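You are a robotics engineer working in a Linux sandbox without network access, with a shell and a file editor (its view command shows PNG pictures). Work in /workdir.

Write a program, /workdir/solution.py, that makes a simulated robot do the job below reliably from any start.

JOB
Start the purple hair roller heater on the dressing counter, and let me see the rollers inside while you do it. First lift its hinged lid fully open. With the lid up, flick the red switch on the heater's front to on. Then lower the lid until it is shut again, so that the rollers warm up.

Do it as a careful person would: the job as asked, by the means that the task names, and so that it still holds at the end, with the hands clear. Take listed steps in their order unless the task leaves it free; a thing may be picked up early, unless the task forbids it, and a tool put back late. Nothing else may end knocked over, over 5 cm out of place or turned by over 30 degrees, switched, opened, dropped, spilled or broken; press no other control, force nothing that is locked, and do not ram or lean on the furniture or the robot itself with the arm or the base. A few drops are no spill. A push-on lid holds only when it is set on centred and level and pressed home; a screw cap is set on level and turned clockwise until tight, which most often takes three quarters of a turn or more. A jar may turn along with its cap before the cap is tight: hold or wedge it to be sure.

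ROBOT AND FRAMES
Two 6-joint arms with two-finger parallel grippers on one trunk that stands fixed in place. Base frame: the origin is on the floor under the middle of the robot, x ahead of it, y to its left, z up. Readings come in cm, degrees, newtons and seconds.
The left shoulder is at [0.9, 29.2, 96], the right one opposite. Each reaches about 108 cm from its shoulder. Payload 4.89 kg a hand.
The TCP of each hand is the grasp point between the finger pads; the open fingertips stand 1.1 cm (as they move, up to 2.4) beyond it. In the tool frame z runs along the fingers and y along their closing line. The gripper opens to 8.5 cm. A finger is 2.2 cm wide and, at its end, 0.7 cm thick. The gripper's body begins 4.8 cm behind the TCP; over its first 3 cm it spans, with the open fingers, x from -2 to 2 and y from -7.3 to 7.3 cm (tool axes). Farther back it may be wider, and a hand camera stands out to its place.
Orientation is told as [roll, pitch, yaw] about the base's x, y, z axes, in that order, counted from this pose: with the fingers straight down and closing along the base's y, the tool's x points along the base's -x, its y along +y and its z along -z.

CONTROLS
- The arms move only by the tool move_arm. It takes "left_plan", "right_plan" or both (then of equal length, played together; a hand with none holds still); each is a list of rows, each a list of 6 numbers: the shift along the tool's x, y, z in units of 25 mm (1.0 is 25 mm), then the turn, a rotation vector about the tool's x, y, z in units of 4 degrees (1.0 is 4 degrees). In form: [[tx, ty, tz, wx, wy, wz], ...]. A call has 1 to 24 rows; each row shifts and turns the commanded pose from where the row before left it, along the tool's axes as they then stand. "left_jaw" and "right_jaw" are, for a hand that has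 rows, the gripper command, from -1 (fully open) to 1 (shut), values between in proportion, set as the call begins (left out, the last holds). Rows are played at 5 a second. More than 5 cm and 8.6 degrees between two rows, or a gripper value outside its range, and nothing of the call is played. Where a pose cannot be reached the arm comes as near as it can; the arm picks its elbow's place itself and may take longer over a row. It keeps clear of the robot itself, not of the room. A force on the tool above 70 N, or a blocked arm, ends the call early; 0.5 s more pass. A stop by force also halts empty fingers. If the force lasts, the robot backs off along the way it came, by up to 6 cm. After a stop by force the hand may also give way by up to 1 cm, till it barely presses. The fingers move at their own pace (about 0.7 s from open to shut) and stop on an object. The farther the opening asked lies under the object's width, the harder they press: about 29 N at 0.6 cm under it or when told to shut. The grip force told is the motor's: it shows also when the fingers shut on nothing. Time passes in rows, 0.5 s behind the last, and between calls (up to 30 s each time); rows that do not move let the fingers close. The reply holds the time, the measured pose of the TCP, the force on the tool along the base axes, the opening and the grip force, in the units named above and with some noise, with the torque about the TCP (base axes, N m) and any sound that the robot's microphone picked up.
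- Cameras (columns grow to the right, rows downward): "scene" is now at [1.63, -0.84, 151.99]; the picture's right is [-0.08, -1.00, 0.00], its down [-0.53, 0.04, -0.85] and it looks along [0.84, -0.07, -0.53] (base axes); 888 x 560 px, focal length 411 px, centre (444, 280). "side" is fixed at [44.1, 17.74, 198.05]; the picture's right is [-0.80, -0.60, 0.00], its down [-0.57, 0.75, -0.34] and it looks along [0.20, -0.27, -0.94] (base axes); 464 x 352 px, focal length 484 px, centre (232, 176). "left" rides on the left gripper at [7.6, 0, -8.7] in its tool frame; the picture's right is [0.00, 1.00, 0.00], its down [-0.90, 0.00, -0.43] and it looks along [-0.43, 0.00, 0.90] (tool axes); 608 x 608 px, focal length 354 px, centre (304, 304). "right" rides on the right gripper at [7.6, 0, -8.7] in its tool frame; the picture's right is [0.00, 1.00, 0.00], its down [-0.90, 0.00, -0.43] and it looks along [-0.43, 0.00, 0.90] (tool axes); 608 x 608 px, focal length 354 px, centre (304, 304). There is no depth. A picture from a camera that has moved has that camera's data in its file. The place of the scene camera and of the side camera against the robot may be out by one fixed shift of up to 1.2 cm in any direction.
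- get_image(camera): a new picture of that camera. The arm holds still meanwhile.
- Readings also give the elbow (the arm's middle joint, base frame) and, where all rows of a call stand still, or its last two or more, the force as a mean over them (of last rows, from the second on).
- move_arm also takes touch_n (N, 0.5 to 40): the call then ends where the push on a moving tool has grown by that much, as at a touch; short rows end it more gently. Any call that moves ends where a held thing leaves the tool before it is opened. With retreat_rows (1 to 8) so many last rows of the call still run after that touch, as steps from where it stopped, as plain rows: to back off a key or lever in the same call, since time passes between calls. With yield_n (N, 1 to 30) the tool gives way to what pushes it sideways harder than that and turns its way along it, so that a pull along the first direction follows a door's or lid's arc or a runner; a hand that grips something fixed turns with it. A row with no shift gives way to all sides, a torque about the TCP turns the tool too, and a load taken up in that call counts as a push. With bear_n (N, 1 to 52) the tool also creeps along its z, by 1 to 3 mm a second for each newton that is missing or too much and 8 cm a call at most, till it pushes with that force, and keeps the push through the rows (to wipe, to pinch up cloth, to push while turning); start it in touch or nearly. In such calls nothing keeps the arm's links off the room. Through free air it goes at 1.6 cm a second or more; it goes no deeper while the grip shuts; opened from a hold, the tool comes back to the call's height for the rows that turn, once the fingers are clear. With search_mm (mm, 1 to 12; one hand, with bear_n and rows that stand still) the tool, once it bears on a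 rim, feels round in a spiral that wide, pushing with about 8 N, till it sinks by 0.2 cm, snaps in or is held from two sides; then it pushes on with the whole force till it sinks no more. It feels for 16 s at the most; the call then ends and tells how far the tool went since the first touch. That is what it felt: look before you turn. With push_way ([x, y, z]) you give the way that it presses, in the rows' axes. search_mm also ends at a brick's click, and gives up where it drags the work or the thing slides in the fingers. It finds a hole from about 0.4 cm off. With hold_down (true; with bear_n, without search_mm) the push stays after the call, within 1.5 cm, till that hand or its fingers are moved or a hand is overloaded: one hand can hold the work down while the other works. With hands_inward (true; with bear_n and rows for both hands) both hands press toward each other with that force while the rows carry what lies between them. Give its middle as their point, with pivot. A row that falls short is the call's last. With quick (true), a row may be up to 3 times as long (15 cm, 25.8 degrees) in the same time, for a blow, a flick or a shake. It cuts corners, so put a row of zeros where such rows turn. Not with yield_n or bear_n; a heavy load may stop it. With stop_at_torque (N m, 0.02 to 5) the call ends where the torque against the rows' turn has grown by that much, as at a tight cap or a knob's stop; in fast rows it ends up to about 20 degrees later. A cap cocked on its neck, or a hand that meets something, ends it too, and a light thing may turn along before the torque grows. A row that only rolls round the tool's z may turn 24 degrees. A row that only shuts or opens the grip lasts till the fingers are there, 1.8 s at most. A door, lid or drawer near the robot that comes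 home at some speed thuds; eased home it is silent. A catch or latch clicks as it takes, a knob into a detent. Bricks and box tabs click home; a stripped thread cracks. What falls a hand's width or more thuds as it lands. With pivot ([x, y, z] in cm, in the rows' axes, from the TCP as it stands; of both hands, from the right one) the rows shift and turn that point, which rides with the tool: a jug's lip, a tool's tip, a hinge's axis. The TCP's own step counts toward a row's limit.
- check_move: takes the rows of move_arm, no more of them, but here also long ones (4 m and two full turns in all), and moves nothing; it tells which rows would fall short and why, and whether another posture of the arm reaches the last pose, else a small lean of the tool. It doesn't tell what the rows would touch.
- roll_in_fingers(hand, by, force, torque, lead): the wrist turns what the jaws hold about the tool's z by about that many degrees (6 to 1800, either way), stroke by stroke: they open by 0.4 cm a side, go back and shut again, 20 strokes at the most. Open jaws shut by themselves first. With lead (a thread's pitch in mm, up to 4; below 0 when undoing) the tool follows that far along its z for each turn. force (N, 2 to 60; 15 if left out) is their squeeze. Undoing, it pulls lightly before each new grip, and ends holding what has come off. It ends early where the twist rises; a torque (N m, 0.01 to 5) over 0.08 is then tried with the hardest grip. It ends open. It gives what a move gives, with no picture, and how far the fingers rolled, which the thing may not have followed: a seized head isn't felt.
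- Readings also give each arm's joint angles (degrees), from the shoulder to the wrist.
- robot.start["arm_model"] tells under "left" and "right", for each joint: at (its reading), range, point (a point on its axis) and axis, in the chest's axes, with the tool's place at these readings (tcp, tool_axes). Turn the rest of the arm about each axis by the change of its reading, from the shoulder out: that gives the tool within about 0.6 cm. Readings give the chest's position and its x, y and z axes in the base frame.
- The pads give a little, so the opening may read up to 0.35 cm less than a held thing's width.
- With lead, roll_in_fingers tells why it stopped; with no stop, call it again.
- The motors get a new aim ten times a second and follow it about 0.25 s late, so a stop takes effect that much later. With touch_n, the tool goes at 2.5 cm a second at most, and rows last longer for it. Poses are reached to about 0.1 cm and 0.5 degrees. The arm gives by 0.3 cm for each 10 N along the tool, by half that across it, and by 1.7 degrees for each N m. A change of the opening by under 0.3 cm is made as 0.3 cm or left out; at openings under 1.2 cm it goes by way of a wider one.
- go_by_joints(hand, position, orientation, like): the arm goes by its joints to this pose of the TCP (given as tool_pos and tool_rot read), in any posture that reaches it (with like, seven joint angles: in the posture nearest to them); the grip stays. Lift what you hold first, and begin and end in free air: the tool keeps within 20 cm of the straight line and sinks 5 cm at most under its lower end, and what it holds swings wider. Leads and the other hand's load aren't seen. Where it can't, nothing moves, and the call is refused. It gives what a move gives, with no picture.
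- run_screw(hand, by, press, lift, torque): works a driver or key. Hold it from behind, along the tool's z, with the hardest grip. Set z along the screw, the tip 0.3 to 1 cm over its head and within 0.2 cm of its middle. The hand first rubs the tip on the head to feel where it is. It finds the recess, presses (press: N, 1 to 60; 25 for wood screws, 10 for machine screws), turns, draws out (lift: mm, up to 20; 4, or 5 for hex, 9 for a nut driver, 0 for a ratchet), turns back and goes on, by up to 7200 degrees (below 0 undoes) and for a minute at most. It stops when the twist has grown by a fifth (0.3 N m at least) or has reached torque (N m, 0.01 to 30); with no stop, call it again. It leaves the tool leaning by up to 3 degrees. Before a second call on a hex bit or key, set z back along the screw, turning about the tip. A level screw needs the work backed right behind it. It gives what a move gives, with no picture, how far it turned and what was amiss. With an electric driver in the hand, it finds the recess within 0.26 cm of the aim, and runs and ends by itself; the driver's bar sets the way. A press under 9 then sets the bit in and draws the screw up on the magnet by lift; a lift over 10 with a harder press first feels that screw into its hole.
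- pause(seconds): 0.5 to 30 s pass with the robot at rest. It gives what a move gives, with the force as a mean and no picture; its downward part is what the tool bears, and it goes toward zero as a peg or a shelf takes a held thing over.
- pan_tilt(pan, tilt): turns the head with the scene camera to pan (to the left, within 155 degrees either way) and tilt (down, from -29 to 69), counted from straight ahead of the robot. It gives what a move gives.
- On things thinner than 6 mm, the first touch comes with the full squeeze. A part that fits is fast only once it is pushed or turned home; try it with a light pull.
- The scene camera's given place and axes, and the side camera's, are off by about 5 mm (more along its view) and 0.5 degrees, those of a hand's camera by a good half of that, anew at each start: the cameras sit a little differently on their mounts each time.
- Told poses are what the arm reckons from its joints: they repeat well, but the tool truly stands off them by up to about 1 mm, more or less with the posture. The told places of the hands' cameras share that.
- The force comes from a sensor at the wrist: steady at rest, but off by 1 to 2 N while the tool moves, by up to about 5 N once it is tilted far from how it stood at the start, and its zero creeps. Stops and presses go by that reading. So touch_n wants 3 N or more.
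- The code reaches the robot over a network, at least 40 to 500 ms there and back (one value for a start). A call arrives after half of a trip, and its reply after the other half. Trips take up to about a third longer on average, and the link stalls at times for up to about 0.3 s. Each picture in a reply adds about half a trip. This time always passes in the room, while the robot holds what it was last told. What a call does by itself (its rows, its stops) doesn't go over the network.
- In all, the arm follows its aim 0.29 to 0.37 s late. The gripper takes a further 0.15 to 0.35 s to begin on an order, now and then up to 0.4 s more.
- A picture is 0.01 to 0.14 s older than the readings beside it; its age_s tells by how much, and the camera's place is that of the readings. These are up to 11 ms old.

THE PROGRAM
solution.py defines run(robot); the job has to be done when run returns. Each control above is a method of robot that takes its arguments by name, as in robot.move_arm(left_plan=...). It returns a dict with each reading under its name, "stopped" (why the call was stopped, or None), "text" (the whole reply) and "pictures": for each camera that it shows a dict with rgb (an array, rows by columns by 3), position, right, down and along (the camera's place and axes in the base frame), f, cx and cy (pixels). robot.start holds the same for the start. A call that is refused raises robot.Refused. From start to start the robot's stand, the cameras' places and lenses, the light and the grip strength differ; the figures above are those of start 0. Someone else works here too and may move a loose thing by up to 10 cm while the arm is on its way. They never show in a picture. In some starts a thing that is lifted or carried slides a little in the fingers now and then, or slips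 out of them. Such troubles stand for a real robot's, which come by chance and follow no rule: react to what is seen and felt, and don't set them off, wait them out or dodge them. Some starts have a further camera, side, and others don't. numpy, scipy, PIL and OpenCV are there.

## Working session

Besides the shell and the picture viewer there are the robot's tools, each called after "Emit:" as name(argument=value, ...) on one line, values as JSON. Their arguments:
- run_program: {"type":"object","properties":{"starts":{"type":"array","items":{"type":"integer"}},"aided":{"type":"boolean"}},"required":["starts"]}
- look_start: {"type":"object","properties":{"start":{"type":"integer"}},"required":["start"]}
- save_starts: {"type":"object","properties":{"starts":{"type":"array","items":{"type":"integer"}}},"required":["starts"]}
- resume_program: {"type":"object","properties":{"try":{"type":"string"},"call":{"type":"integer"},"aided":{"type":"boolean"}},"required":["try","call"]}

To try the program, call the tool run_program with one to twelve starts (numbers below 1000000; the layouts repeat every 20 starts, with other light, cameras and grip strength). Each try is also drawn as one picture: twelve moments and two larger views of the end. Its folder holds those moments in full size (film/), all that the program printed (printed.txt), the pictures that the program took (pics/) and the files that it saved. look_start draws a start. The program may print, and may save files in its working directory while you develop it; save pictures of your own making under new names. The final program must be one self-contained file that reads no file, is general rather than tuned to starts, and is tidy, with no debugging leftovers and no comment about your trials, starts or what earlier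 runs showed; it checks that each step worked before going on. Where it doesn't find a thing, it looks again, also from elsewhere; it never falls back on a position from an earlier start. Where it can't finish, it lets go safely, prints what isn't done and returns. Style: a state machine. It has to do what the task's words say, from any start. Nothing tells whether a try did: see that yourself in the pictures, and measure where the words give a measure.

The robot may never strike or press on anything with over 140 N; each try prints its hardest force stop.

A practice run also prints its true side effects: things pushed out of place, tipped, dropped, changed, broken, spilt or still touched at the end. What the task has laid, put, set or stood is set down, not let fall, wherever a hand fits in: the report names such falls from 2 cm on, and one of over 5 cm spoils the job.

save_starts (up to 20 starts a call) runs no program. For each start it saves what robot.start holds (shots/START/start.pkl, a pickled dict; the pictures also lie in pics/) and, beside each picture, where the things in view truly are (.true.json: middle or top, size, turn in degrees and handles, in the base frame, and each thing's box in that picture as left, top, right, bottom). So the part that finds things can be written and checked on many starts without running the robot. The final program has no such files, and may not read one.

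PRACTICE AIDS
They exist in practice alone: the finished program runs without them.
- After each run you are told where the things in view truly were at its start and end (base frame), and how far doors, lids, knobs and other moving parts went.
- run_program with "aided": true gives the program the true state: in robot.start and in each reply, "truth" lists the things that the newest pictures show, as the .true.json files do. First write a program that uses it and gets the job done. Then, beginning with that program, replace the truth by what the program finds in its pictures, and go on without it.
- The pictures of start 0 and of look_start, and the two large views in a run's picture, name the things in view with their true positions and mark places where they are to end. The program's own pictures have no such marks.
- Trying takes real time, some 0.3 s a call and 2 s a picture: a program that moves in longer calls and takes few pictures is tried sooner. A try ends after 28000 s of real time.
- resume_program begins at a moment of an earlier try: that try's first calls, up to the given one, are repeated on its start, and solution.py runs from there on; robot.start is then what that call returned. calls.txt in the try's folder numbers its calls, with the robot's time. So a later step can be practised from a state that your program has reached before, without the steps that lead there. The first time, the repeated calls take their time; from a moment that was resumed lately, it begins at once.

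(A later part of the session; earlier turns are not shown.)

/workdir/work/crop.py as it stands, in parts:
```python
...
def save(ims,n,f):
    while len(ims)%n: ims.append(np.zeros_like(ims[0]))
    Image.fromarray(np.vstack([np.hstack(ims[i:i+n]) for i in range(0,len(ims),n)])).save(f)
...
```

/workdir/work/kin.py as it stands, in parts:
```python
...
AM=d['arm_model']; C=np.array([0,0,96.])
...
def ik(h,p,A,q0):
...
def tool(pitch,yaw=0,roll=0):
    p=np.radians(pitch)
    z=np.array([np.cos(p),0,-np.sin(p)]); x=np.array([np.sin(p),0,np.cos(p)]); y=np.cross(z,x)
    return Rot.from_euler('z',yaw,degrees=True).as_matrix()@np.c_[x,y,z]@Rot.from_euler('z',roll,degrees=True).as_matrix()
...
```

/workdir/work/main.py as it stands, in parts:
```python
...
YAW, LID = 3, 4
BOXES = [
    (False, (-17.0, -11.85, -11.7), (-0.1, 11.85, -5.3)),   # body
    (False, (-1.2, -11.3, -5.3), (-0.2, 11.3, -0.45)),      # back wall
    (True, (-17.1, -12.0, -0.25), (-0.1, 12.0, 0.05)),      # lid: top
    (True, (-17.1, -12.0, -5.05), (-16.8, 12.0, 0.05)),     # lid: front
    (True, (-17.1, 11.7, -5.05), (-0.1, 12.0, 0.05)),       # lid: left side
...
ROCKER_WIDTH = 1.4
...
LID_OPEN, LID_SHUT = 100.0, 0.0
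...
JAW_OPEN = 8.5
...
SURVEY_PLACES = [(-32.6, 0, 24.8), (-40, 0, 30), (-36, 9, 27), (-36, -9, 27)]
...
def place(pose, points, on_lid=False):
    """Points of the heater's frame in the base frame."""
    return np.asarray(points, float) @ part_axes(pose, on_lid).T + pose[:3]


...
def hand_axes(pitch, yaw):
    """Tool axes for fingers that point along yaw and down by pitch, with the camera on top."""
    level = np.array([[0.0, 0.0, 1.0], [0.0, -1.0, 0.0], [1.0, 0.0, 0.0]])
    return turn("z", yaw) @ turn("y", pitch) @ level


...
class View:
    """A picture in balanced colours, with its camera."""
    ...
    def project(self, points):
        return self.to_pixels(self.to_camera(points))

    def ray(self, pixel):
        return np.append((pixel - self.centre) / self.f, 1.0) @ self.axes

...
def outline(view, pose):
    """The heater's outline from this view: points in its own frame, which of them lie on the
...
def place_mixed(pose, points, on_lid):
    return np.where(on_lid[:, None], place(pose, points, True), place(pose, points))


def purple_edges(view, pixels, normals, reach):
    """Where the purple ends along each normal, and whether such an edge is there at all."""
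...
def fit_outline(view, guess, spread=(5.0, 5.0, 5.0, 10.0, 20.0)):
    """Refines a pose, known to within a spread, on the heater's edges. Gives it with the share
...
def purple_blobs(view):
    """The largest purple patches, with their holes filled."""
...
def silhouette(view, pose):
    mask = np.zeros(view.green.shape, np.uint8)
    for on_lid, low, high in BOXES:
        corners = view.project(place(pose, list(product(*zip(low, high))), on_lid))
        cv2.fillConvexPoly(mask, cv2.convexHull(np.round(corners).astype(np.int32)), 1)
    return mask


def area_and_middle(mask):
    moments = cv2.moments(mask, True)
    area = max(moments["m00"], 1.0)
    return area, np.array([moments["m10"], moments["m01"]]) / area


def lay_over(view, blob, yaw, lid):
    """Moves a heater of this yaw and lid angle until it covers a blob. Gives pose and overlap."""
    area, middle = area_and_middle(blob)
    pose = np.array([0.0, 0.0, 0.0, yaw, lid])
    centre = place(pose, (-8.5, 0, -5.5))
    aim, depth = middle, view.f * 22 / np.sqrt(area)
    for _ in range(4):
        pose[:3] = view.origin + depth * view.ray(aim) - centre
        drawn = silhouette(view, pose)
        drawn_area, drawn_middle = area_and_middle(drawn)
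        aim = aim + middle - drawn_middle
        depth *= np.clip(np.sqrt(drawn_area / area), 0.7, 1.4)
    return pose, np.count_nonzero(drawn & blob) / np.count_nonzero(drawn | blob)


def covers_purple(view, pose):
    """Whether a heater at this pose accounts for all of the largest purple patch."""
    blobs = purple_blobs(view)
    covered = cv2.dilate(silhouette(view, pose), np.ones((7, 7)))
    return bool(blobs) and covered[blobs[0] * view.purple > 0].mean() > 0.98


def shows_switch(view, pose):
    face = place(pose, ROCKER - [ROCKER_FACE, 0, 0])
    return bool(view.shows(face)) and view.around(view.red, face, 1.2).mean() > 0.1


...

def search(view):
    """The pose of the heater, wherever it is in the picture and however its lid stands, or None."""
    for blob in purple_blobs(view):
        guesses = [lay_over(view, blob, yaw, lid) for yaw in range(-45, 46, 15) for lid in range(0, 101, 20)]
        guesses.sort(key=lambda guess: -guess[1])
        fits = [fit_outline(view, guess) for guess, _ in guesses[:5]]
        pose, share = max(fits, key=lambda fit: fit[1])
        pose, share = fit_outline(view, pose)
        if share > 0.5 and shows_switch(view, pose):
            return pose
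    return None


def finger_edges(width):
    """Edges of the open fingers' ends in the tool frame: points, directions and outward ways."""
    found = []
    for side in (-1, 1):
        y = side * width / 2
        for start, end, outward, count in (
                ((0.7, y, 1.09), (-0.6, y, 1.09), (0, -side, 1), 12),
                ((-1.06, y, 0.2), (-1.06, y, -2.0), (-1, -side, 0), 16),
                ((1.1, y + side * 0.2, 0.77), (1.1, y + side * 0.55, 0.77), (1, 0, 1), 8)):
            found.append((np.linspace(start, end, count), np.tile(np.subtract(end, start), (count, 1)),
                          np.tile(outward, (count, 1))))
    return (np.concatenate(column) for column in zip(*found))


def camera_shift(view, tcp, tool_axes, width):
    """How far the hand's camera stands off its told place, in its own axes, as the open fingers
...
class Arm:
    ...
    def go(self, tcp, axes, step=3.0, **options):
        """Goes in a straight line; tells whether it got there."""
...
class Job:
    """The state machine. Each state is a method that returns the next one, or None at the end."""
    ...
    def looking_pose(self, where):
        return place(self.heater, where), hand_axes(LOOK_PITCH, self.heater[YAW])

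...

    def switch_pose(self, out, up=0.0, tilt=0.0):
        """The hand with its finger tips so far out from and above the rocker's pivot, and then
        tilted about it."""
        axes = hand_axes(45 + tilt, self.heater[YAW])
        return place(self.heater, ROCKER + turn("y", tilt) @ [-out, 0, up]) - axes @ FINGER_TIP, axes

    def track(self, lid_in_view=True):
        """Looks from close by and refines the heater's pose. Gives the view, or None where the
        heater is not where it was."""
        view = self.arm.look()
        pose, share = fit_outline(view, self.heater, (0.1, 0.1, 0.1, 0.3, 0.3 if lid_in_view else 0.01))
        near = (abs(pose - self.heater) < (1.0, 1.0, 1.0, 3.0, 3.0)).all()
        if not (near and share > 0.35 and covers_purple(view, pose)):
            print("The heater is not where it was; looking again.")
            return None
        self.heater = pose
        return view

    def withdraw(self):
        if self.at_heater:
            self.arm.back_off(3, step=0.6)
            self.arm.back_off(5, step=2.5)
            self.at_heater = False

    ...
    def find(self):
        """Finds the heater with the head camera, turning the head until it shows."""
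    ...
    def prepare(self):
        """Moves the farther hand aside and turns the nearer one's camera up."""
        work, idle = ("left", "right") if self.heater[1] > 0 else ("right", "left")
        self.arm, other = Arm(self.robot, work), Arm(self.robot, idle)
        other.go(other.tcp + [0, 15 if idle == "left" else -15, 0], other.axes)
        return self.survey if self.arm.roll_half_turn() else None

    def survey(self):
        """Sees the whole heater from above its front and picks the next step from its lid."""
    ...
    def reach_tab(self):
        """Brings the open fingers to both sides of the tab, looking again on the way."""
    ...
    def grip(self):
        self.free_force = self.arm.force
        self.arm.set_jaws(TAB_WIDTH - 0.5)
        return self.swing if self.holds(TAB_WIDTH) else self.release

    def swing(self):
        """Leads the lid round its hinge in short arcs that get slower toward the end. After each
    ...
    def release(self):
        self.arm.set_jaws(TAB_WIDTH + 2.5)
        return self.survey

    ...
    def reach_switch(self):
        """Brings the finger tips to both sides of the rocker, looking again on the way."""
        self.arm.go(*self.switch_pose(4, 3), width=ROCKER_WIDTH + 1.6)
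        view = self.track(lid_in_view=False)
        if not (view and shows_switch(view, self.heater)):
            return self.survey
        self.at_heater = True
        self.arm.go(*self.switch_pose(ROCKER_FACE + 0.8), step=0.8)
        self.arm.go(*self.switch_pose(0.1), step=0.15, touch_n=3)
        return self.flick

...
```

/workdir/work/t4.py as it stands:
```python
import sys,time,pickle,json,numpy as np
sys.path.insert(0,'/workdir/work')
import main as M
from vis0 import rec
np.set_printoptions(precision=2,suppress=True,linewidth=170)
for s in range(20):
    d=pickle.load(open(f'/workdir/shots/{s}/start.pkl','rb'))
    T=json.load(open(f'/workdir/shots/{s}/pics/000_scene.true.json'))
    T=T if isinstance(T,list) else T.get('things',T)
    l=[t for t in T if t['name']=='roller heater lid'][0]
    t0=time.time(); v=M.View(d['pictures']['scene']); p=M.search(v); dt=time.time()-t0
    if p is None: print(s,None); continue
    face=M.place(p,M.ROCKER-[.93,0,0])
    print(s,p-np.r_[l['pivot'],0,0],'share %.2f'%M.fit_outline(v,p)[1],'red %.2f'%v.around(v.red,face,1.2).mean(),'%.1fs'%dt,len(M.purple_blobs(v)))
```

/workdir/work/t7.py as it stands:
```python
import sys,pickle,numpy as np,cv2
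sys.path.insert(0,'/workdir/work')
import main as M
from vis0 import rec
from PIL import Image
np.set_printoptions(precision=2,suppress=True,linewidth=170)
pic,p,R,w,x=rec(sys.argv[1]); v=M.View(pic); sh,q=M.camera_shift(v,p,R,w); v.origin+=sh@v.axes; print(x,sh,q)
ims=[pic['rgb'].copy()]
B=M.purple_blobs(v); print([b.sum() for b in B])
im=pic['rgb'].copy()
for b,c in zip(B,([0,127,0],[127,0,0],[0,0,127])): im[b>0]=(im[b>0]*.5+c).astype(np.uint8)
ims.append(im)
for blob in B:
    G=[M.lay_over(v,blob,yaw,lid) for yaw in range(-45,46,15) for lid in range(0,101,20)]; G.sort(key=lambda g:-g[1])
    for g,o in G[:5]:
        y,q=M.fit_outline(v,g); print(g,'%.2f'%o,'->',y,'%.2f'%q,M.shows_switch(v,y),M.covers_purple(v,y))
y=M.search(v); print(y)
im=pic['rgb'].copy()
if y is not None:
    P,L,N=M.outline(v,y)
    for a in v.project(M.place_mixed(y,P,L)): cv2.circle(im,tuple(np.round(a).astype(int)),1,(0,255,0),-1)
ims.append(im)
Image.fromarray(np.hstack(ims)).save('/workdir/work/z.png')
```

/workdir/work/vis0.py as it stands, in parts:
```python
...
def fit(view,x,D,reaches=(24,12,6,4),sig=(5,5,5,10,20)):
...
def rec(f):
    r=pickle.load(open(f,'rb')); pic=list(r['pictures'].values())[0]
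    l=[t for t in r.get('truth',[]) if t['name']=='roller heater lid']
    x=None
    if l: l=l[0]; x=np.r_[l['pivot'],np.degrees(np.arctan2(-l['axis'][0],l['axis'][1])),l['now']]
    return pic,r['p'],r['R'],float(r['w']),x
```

Emit:
resume_program(try="010_start30", call=33, aided=true)

```text
start 30: the program ran to its end; ended at 250 s after 77 calls; force stops 0; side effects: none; picture: runs/011_start30/film.png
truly, at the start (base frame, cm): roller heater lid middle [81.4, 10.0, 102.7], turned to -0.0 degrees (shut 0.0, open 100.0); roller heater switch middle [74.1, 2.5, 94.9], turned to -12.0 degrees (shut -12.0, open 12.0)
truly, at the end (base frame, cm): roller heater lid middle [92.4, 9.9, 114.0], turned to 100.0 degrees (shut 0.0, open 100.0); roller heater switch middle [74.2, 2.5, 94.9], turned to -12.0 degrees (shut -12.0, open 12.0); green hot roller middle [66.0, 10.0, 94.4], turned 0.0 degrees; roller heater middle [83.1, 10.0, 97.2], turned -90.0 degrees; blue hot roller middle [84.1, 9.9, 99.1], turned -60.0 degrees; yellow hot roller middle [66.0, 17.0, 94.4], turned -30.0 degrees; pink hot roller middle [84.1, 16.9, 99.1], turned -90.0 degrees; wax tin middle [63.0, -20.0, 94.1], turned -80.0 degrees; wax warmer dial middle [72.1, -22.0, 95.2], turned to 0.0 degrees (shut 0.0, open 140.0); wax tin bail middle [60.0, -20.5, 96.8], turned to 90.0 degrees (shut 90.0, open 0.0); wax warmer middle [82.3, -22.0, 96.0], turned -90.0 degrees; roller heater cord middle [97.4, -5.6, 95.1]; wax warmer cord middle [97.2, -9.9, 96.9]; curlers drawer middle [65.0, 6.0, 70.2], slid to 0.0 (shut 0.0, open 35.0); roller heater plug middle [105.3, -8.0, 103.4], turned -90.0 degrees; wax warmer plug middle [105.3, -8.0, 108.6], turned -90.0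 degrees
truly, parts that move: roller heater lid turns from 0 (shut) to 100 (open) degrees: -0 at the start, -0 to 100 on the way, 100 at the end; roller heater switch turns from -12 (shut) to 12 (open) degrees: -12 at the start, -12 to 12 on the way, -12 at the end; wax tin bail turns from 90 (shut) to 0 (open) degrees: 90 at the start, 90 to 90 on the way, 90 at the end; wax warmer dial turns from 0 (shut) to 140 (open) degrees: 0 at the start, 0 to 0 on the way, 0 at the end; curlers drawer slides from 0 (shut) to 350 (open) mm: 0 at the start, 0 to 0 on the way, 0 at the end
ON   45 0.15 0 rows 3 tip [-0.15 -0.    0.03] True grip 1.41 26.9 held -10.7 F [ 0.4 -1.5 -6.3] after -12.0 slid [0. 0. 0.] None
ON   45 0.15 0 rows 1 tip [-0.17 -0.02  0.08] True grip 1.41 25.9 held -10.6 F [ 0.7 -3.3 -5.8] after -12.0 slid [0.1 0.  0. ] None
ON   64 0.1 -1 rows 8 tip [-0.06  0.03 -0.99] True grip 1.41 26.6 held 12.0 F [ 1.1 -1.7 -0.9] after 12.0 slid [-0.1  0.   0. ] None
back 64 0.1 -1 rows 3 tip [-0.41  0.   -0.91] True grip 1.41 26.9 held -12.0 F [ 4.2 -0.6  0.3] after -12.0 slid [0.1 0.  0. ] None
ON   64 0.1 -1 rows 8 tip [-0.   -0.08 -0.98] True grip 1.41 16.4 held 11.8 F [ 0.5  0.5 -0.9] after 11.9 slid [-0.1  0.   0. ] None
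back 64 0.1 -1 rows 3 tip [-0.5   0.02 -1.01] True grip 1.41 26.7 held -11.9 F [ 2.9 -1.6  0.7] after -12.0 slid [0.1 0.  0. ] None
ON   64 0.1 -1 rows 3 tip [-0.17  0.03 -1.07] True grip 1.41 16.7 held -10.6 F [ 5.9  0.2 -4. ] after -12.0 slid [-0.1  0.1  0. ] None
ON   64 0.25 -0.8 rows 8 tip [-0.24 -0.05 -0.72] True grip 1.41 26.6 held 3.9 F [ 0.9 -1.1 -6.6] after 11.9 slid [-0.1  0.   0. ] None
back 64 0.1 -1 rows 3 tip [-0.51 -0.08 -0.9 ] True grip 1.41 26.8 held -11.9 F [ 4.4 -1.3  0.7] after -12.0 slid [ 0.1 -0.1  0. ] None
ON   55 0.1 -0.5 rows 8 tip [-0.08 -0.04 -0.48] True grip 1.41 26.5 held 2.6 F [ 1.3 -1.1 -2.6] after 11.9 slid [0. 0. 0.] None
back 64 0.1 -1 rows 3 tip [-0.54  0.01 -0.8 ] True grip 1.41 26.9 held -11.9 F [ 2.2 -1.9  0.4] after -12.0 slid [0.1 0.  0. ] None
```

```bash
cd /workdir; python3 - <<'E'
s=open('work/main.py').read()
def rep(a,b):
    global s
    assert s.count(a)==1,(s.count(a),a)
    s=s.replace(a,b)
a=s.index("def lay_over("); b=s.index("def covers_purple(")
s=s[:a]+'''def lay_over(view, blob, yaw, lid):
    """Moves a heater of this yaw and lid angle, from far off, until it covers a blob. Gives its
    pose and the overlap."""
    area, middle = area_and_middle(blob)
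    pose = np.array([0.0, 0.0, 0.0, yaw, lid])
    centre = np.mean([place(pose, (low, high), on_lid) for on_lid, low, high in BOXES], axis=(0, 1))
    aim, depth = middle, view.f * 40 / np.sqrt(area)
    for _ in range(6):
        pose[:3] = view.origin + depth * view.ray(aim) - centre
        drawn = silhouette(view, pose)
        drawn_area, drawn_middle = area_and_middle(drawn)
        aim = aim + middle - drawn_middle
        depth *= np.clip((drawn_area / area) ** 0.4, 0.7, 1.4)
    return pose, np.count_nonzero(drawn & blob) / np.count_nonzero(drawn | blob)


'''+s[b:]
a=s.index("def covers_purple("); b=s.index("def shows_switch(")
s=s[:a]+'''def explains(view, blob, pose):
    """Whether this is a pose that the heater can have, and it accounts for all of a blob's purple."""
    if not LID_SHUT - 4 < pose[LID] < LID_OPEN + 4:
        return False
    covered = cv2.dilate(silhouette(view, pose), np.ones((7, 7)))
    return covered[blob * view.purple > 0].mean() > 0.98


'''+s[b:]
a=s.index("def search("); b=s.index("def finger_edges(")
s=s[:a]+'''def search(view):
    """The pose of the heater, wherever it is in the picture and however its lid stands, or None."""
    for blob in purple_blobs(view):
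        guesses = [lay_over(view, blob, yaw, lid) for yaw in range(-45, 46, 15) for lid in range(0, 101, 10)]
        guesses.sort(key=lambda guess: -guess[1])
        fits = [fit_outline(view, fit_outline(view, guess)[0]) for guess, _ in guesses[:6]]
        for pose, share in sorted(fits, key=lambda fit: -fit[1]):
            if share > 0.55 and explains(view, blob, pose) and shows_switch(view, pose):
                return pose
    return None


'''+s[b:]
rep('''        if not (near and share > 0.35 and covers_purple(view, pose)):''','''        if not (near and share > 0.35 and any(explains(view, blob, pose) for blob in purple_blobs(view)[:1])):''')
rep('''    def switch_pose(self, out, up=0.0, tilt=0.0):
        """The hand with its finger tips so far out from and above the rocker's pivot, and then
        tilted about it."""
        axes = hand_axes(45 + tilt, self.heater[YAW])
''','''    def switch_pose(self, out, up=-1.0, pitch=67.0, tilt=0.0):
        """The hand with its finger tips so far out from and above the rocker's pivot, and then
        tilted about it. Steep fingers down at its lower end have all its height between the pads."""
        axes = hand_axes(pitch + tilt, self.heater[YAW])
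''')
rep("self.arm.go(*self.switch_pose(4, 3), width=ROCKER_WIDTH + 1.6)","self.arm.go(*self.switch_pose(4, 3, pitch=45), width=ROCKER_WIDTH + 1.6)")
open('work/main.py','w').write(s)
E
python3 work/t4.py; python3 work/t7.py runs/010_start20/030_survey.pkl 2>&1 | tail -3
cd work; python3 - <<'E'
from kin import *
np.set_printoptions(precision=1,suppress=True,linewidth=150)
q0=np.array(AM['left']['at']); q0[6]-=180
def reach(p,pi):
    q=q0.copy()
    q,e=ik('left',np.array([60,p[1],110.]),tool(pi),q)
    q,e=ik('left',np.array(p),tool(pi),q); return e<.05,q
for hx in(76.6,81.6,86.6,91.6,94,96.6,99,101.6):
    row=[]
    for hy in(-5,0,5,10,15,20):
        sw=max([0]+[pi for pi in range(60,96,5) if reach([hx-18.7,hy-7.5,97.3],pi)[0]])
        op=max([0]+[pi for pi in range(15,61,5) if reach([hx-2.3,hy,123.9],pi)[0]])
        row.append('%d/%d/%.0f'%(sw,op,reach([hx-2.3,hy,123.9],min(op,45))[1][6]))
    print(hx,row)
print(AM['left']['range'])
E
cat > /workdir/work/e9.py <<'E'

import pickle
np.set_printoptions(precision=2, suppress=True, linewidth=200)
def run(robot):
    job=Job(robot); job.find(); job.prepare(); arm=job.arm; n=0
    rng=np.random.default_rng(int(robot.start['left_tool_pos'][1]*100))
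    def shot(name):
        r=robot.get_image(camera='left'); pickle.dump({**r,'p':arm.tcp,'R':arm.axes,'w':arm.width},open(name+'.pkl','wb'))
        l=[t for t in r['truth'] if t['name']=='roller heater lid'][0]
        return np.r_[l['pivot'],np.degrees(np.arctan2(-l['axis'][0],l['axis'][1])),l['now']]
    job.survey()
    for goal in (0,12,27,43,58,72,88,100):
        if goal:
            Job.lid_goal=goal
            if job.reach_tab()!=job.grip: print('no reach'); 
            else: job.grip(); job.swing(); job.release()
            job.withdraw()
        arm.go(*job.looking_pose(SURVEY_PLACES[0]),width=JAW_OPEN); x=job.heater=shot(f'g{goal}_0'); print(goal,x)
        for k in (1,2,3):
            a=rng.uniform(0,7); d=rng.uniform(5,10); fake=x+[d*np.cos(a)-3*(np.cos(a)>0),d*np.sin(a),0,rng.uniform(-25,12),0]
            arm.go(place(fake,SURVEY_PLACES[0]),hand_axes(40,fake[3])); shot(f'g{goal}_{k}')
        arm.go(*job.looking_pose(SURVEY_PLACES[0]))
E
cd /workdir; cat work/main.py work/e9.py > solution.py
```

```text
0 [-1.43 -1.26 -0.16 -0.4  -0.45] share 0.96 red 0.41 0.9s 1
1 [ 0.32  0.72  0.34 -0.2  -1.1 ] share 0.92 red 0.48 0.9s 1
2 [ 0.01 -1.53 -0.6  -0.25 -0.63] share 0.93 red 0.45 0.9s 1
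3 [-0.08  1.18  0.3   0.89 -0.71] share 0.97 red 0.44 1.1s 1
4 [-0.5  -0.03  0.23  0.   -0.51] share 0.94 red 0.44 1.1s 1
5 [ 0.81 -0.16 -0.09 -0.14 -0.83] share 0.93 red 0.35 0.9s 1
6 [-1.83  0.37  0.53  0.05 -0.45] share 0.96 red 0.50 0.9s 1
7 [ 0.23  0.01  0.34 -0.71 -0.49] share 0.98 red 0.31 0.9s 1
8 [ 0.51 -0.33  0.85 -0.19 -0.98] share 0.93 red 0.47 1.0s 1
9 [ 0.88  0.3  -0.47 -0.2  -0.73] share 0.99 red 0.46 0.9s 1
10 [ 0.01  1.09 -0.03 -0.17 -0.53] share 0.96 red 0.57 1.0s 1
11 [-0.06  0.69  0.35 -0.01 -0.83] share 0.98 red 0.52 0.9s 1
12 [-0.05 -1.22 -0.43 -0.23 -0.46] share 0.99 red 0.53 0.9s 1
13 [-0.55 -0.21 -0.42  0.15 -0.34] share 0.96 red 0.46 0.9s 1
14 [ 0.24 -0.1   0.01 -0.17 -1.1 ] share 0.96 red 0.52 0.9s 1
15 [ 0.03  0.72  0.81 -0.14 -0.9 ] share 0.98 red 0.59 0.9s 1
16 [-1.25  0.23 -0.54 -0.34 -0.17] share 0.91 red 0.59 0.9s 1
17 [-0.73 -0.39 -0.11 -0.3  -0.58] share 0.96 red 0.51 1.0s 1
18 [-0.73 -0.56 -0.12 -0.57 -0.23] share 0.93 red 0.47 1.0s 1
19 [ 0.06  1.11 -0.12 -0.05 -0.78] share 0.98 red 0.44 0.9s 1
    y,q=M.fit_outline(v,g); print(g,'%.2f'%o,'->',y,'%.2f'%q,M.shows_switch(v,y),M.covers_purple(v,y))
                                                                                 ^^^^^^^^^^^^^^^
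AttributeError: module 'main' has no attribute 'covers_purple'
76.6 ['95/60/-157', '95/60/-160', '95/60/-163', '95/60/-166', '95/60/-170', '95/60/-173']
81.6 ['95/60/-158', '95/60/-161', '95/60/-164', '95/60/-167', '95/60/-171', '95/60/-174']
86.6 ['95/50/-160', '95/60/-162', '95/60/-165', '95/60/-168', '95/60/-171', '95/60/-174']
91.6 ['95/40/-162', '95/50/-164', '95/55/-166', '95/60/-169', '95/60/-172', '95/60/-175']
94 ['90/35/-164', '95/45/-164', '95/50/-167', '95/55/-169', '95/60/-172', '95/60/-175']
96.6 ['85/25/-168', '90/35/-167', '95/45/-167', '95/50/-170', '95/55/-172', '95/55/-175']
99 ['80/0/-180', '85/30/-169', '95/40/-168', '95/45/-170', '95/50/-173', '95/50/-175']
101.6 ['75/0/-180', '80/15/-174', '85/30/-171', '95/35/-172', '95/40/-173', '95/45/-175']
[[-170.0, 170.0], [-95.0, 112.0], [0.0, 0.0], [2.0, 164.0], [-66.0, 273.0], [-170.0, 170.0], [-175.0, 175.0]]
```

Emit:
run_program(starts=[20,32], aided=true)

```text
start 20: the program ran to its end; ended at 180 s after 123 calls; force stops 0; side effects: none; picture: runs/012_start20/film.png
truly, at the start (base frame, cm): roller heater lid middle [76.4, 5.0, 102.7], turned to -0.0 degrees (shut 0.0, open 100.0); roller heater switch middle [69.1, -2.5, 94.9], turned to -12.0 degrees (shut -12.0, open 12.0); wax tin bail middle [55.0, -25.5, 96.8], turned to 90.0 degrees (shut 90.0, open 0.0)
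truly, at the end (base frame, cm): roller heater lid middle [78.4, 5.0, 110.0], turned to 43.3 degrees (shut 0.0, open 100.0); roller heater switch middle [69.1, -2.5, 94.9], turned to -12.0 degrees (shut -12.0, open 12.0); green hot roller middle [61.0, 5.0, 94.4], turned 0.0 degrees; yellow hot roller middle [61.0, 12.0, 94.4], turned -30.0 degrees; blue hot roller middle [79.0, 5.0, 99.1], turned -60.0 degrees; pink hot roller middle [79.0, 12.0, 99.1], turned -90.0 degrees; wax tin bail middle [55.0, -25.5, 96.8], turned to 90.0 degrees (shut 90.0, open 0.0); roller heater middle [78.0, 5.0, 97.2], turned -90.0 degrees
truly, parts that move: roller heater lid turns from 0 (shut) to 100 (open) degrees: -0 at the start, -0 to 43.3 on the way, 43.3 at the end; roller heater switch turns from -12 (shut) to 12 (open) degrees: -12 at the start, -12 to -12 on the way, -12 at the end; wax tin bail turns from 90 (shut) to 0 (open) degrees: 90 at the start, 90 to 90 on the way, 90 at the end; wax warmer dial turns from 0 (shut) to 140 (open) degrees: 0 at the start, 0 to 0 on the way, 0 at the end; curlers drawer slides from 0 (shut) to 350 (open) mm: 0 at the start, 0 to 0 on the way, 0 at the end
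The lid stands at 0.3 degrees.
0 [ 86.6   5.  103.8  -0.   -0. ]
12 [ 86.6   5.  103.8  -0.   12.1]
27 [ 86.6   5.  103.8  -0.   27.2]
43 [ 86.6   5.  103.8  -0.   43.3]
The heater is not where it was; looking again.
no reach
58 [ 86.6   5.  103.8  -0.   43.3]
The heater is not where it was; looking again.
no reach
72 [ 86.6   5.  103.8  -0.   43.3]
The heater is not where it was; looking again.
no reach
88 [ 86.6   5.  103.8  -0.   43.3]
The heater is not where it was; looking again.
no reach
100 [ 86.6   5.  103.8  -0.   43.3]

start 32: the program ran to its end; ended at 193 s after 123 calls; force stops 0; side effects: none; picture: runs/012_start32/film.png
truly, at the start (base frame, cm): roller heater lid middle [81.4, 5.0, 102.7], turned to -0.0 degrees (shut 0.0, open 100.0); roller heater switch middle [74.1, -2.5, 94.9], turned to -12.0 degrees (shut -12.0, open 12.0)
truly, at the end (base frame, cm): roller heater lid middle [83.4, 5.0, 110.0], turned to 43.1 degrees (shut 0.0, open 100.0); roller heater switch middle [74.1, -2.5, 94.9], turned to -12.0 degrees (shut -12.0, open 12.0); green hot roller middle [66.0, 5.0, 94.4], turned 0.0 degrees; yellow hot roller middle [66.0, 12.0, 94.4], turned -30.0 degrees; blue hot roller middle [84.0, 5.0, 99.1], turned -60.0 degrees; pink hot roller middle [84.0, 12.0, 99.1], turned -90.0 degrees; roller heater middle [83.0, 5.0, 97.2], turned -90.0 degrees; wax tin bail middle [60.0, -25.5, 96.8], turned to 90.0 degrees (shut 90.0, open 0.0)
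truly, parts that move: roller heater lid turns from 0 (shut) to 100 (open) degrees: -0 at the start, -0 to 43.1 on the way, 43.1 at the end; roller heater switch turns from -12 (shut) to 12 (open) degrees: -12 at the start, -12 to -12 on the way, -12 at the end; wax tin bail turns from 90 (shut) to 0 (open) degrees: 90 at the start, 90 to 90 on the way, 90 at the end; wax warmer dial turns from 0 (shut) to 140 (open) degrees: 0 at the start, 0 to 0 on the way, 0 at the end; curlers drawer slides from 0 (shut) to 350 (open) mm: 0 at the start, 0 to 0 on the way, 0 at the end
The lid stands at 0.1 degrees.
0 [ 91.6   5.  103.8  -0.   -0. ]
12 [ 91.6   5.  103.8  -0.   12.3]
27 [ 91.6   5.  103.8  -0.   27. ]
43 [ 91.6   5.  103.8  -0.   43.1]
The heater is not where it was; looking again.
no reach
58 [ 91.6   5.  103.8  -0.   43.1]
The heater is not where it was; looking again.
no reach
72 [ 91.6   5.  103.8  -0.   43.1]
The heater is not where it was; looking again.
no reach
88 [ 91.6   5.  103.8  -0.   43.1]
The heater is not where it was; looking again.
no reach
100 [ 91.6   5.  103.8  -0.   43.1]
```

```bash
cd /workdir; cat > work/t8.py <<'E'
import sys,pickle,json,glob,numpy as np,cv2
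sys.path.insert(0,'/workdir/work')
import main as M
from vis0 import rec
from PIL import Image
np.set_printoptions(precision=2,suppress=True,linewidth=170)
for d in sys.argv[1:]:
    sh=None
    for f in sorted(glob.glob(d+'/g*.pkl'),key=lambda f:(int(f.split('/g')[1].split('_')[0]),f)):
        pic,p,R,w,x=rec(f); v=M.View(pic)
        if sh is None: sh,q=M.camera_shift(v,p,R,w)
        v.origin+=sh@v.axes; y=M.search(v)
        y2,q=M.fit_outline(v,x); b=M.purple_blobs(v)[0]
        if y is None or abs(y-x)[:3].max()>.4 or abs(y-x)[3:].max()>1 or q<.68:
            print(f[-22:],x[4],None if y is None else y-x,'from truth',y2-x,'%.2f'%q,M.explains(v,b,y2),M.shows_switch(v,y2))
E
python3 work/t8.py runs/012_start20 runs/012_start32; ls runs/012_start20/pics | grep png | tr '\n' ' '; cat runs/012_start20/pics/$(ls runs/012_start20/pics | grep 'left.json' | sed -n 3p)
```

```text
/012_start20/g43_0.pkl 43.3 None from truth [-0.78  0.   -0.96  0.15  4.46] 0.62 True False
/012_start20/g43_3.pkl 43.3 None from truth [ 0.14  0.03  0.08 -0.21 -0.7 ] 0.37 True True
/012_start20/g58_0.pkl 43.3 None from truth [-0.7  -0.02 -0.9  -0.01  4.09] 0.67 True False
/012_start20/g58_1.pkl 43.3 None from truth [ 0.12 -0.    0.02 -0.18 -0.72] 0.35 True True
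/012_start20/g58_2.pkl 43.3 None from truth [ 2.05  1.28 -6.29 -0.1   8.2 ] 0.71 False False
/012_start20/g58_3.pkl 43.3 None from truth [-0.73 -0.14 -0.72 -0.54  3.74] 0.66 True False
/012_start20/g72_0.pkl 43.3 None from truth [-0.69 -0.09 -0.85 -0.42  4.07] 0.65 True False
/012_start20/g72_3.pkl 43.3 None from truth [ 0.09 -0.    0.04 -0.01 -0.46] 0.46 True True
/012_start20/g88_0.pkl 43.3 None from truth [-0.67 -0.07 -0.89 -0.31  4.23] 0.50 True False
/012_start20/g88_1.pkl 43.3 None from truth [-1.81 -0.03 -1.97 -0.24  9.18] 0.59 True False
/012_start20/g88_2.pkl 43.3 None from truth [ 1.54  0.82 -4.08 -0.29  5.5 ] 0.78 False False
/012_start20/g88_3.pkl 43.3 None from truth [-1.47 -0.06 -1.7  -0.25  7.78] 0.64 True False
012_start20/g100_0.pkl 43.3 None from truth [-0.73 -0.08 -0.97 -0.46  4.33] 0.62 True False
012_start20/g100_1.pkl 43.3 None from truth [-1.32 -0.07 -1.57 -0.53  7.17] 0.56 True False
012_start20/g100_2.pkl 43.3 None from truth [ 2.16  1.41 -6.81 -0.17  8.74] 0.73 False False
012_start20/g100_3.pkl 43.3 None from truth [ 2.06  1.08 -6.32 -0.31  8.3 ] 0.67 False False
/012_start32/g43_0.pkl 43.1 None from truth [-0.83 -0.13 -1.02 -0.18  4.35] 0.54 True False
/012_start32/g43_1.pkl 43.1 None from truth [-1.65 -0.02 -1.83  0.09  8.44] 0.61 True False
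/012_start32/g43_2.pkl 43.1 None from truth [-1.19 -0.07 -1.29  0.05  6.08] 0.64 True False
/012_start32/g58_0.pkl 43.1 None from truth [-0.84 -0.16 -1.05 -0.27  4.94] 0.64 True False
/012_start32/g72_0.pkl 43.1 None from truth [-0.9  -0.03 -1.13  0.44  4.97] 0.67 True False
/012_start32/g72_3.pkl 43.1 None from truth [ 0.11 -0.15  0.07 -0.   -1.48] 0.33 True True
/012_start32/g88_0.pkl 43.1 None from truth [-0.89 -0.16 -1.09 -0.4   4.96] 0.66 True False
/012_start32/g88_1.pkl 43.1 None from truth [-1.86  0.   -2.21  0.7   9.7 ] 0.63 True False
/012_start32/g88_2.pkl 43.1 None from truth [ 0.03 -0.09  0.06  0.08 -0.78] 0.33 True True
012_start32/g100_0.pkl 43.1 None from truth [-0.88 -0.   -1.11  0.61  4.74] 0.56 True False
012_start32/g100_1.pkl 43.1 None from truth [-2.07 -0.01 -2.47  0.31 10.63] 0.55 True False
012_start32/g100_3.pkl 43.1 None from truth [-0.91 -0.06 -1.06  0.36  4.89] 0.62 True False
000_left.png 000_right.png 000_scene.png 000_side.png 001_scene.png 006_left.png 009_left.png 011_left.png 013_left.png 016_left.png 020_left.png 022_left.png 036_left.png 038_left.png 040_left.png 043_left.png 046_left.png 049_left.png 064_left.png 066_left.png 068_left.png 071_left.png 074_left.png 077_left.png 091_left.png 094_left.png 096_left.png 098_left.png 102_left.png 104_left.png 106_left.png 108_left.png 111_left.png 114_left.png 116_left.png 119_left.png 121_left.png 123_left.png 127_left.png 129_left.png 131_left.png 134_left.png 136_left.png 139_left.png 142_left.png 144_left.png 146_left.png 148_left.png {"position": [52.51, 5.15, 140.0], "right": [-0.0069, -1.0, 0.0], "down": [-0.9084, 0.0063, -0.4182], "along": [0.4181, -0.0029, -0.9084], "f": 354.0, "cx": 304.0, "cy": 304.0, "age_s": 0.125}
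```

```bash
cd /workdir; cat > work/t9.py <<'E'
import sys,pickle,numpy as np,cv2
sys.path.insert(0,'/workdir/work')
import main as M
from vis0 import rec
from PIL import Image
ims=[];sh=None
for f in sys.argv[1:]:
    pic,p,R,w,x=rec(f); v=M.View(pic); sh,q=M.camera_shift(v,p,R,w); v.origin+=sh@v.axes
    im=np.clip(pic['rgb']*1.5,0,255).astype(np.uint8); im2=im.copy(); im2[v.purple>0]=(im[v.purple>0]*.5+[0,127,0]).astype(np.uint8)
    P,L,N=M.outline(v,x); px=v.project(M.place_mixed(x,P,L)); e,c=M.purple_edges(v,px,N,4)
    ok=c&(np.linalg.norm(e-px,axis=1)<2)
    for a,o,cc in zip(px,ok,c): cv2.circle(im,tuple(np.round(a).astype(int)),1,(0,255,0) if o else (255,255,0) if cc else (255,0,0),-1)
    ims.append(np.vstack([im[40:440,100:500],im2[40:440,100:500]]))
Image.fromarray(np.hstack(ims)).save('/workdir/work/z.png')
E
python3 work/t9.py runs/012_start20/g{27_0,43_0,58_2}.pkl runs/012_start32/g43_1.pkl
```

```text
(no output)
```

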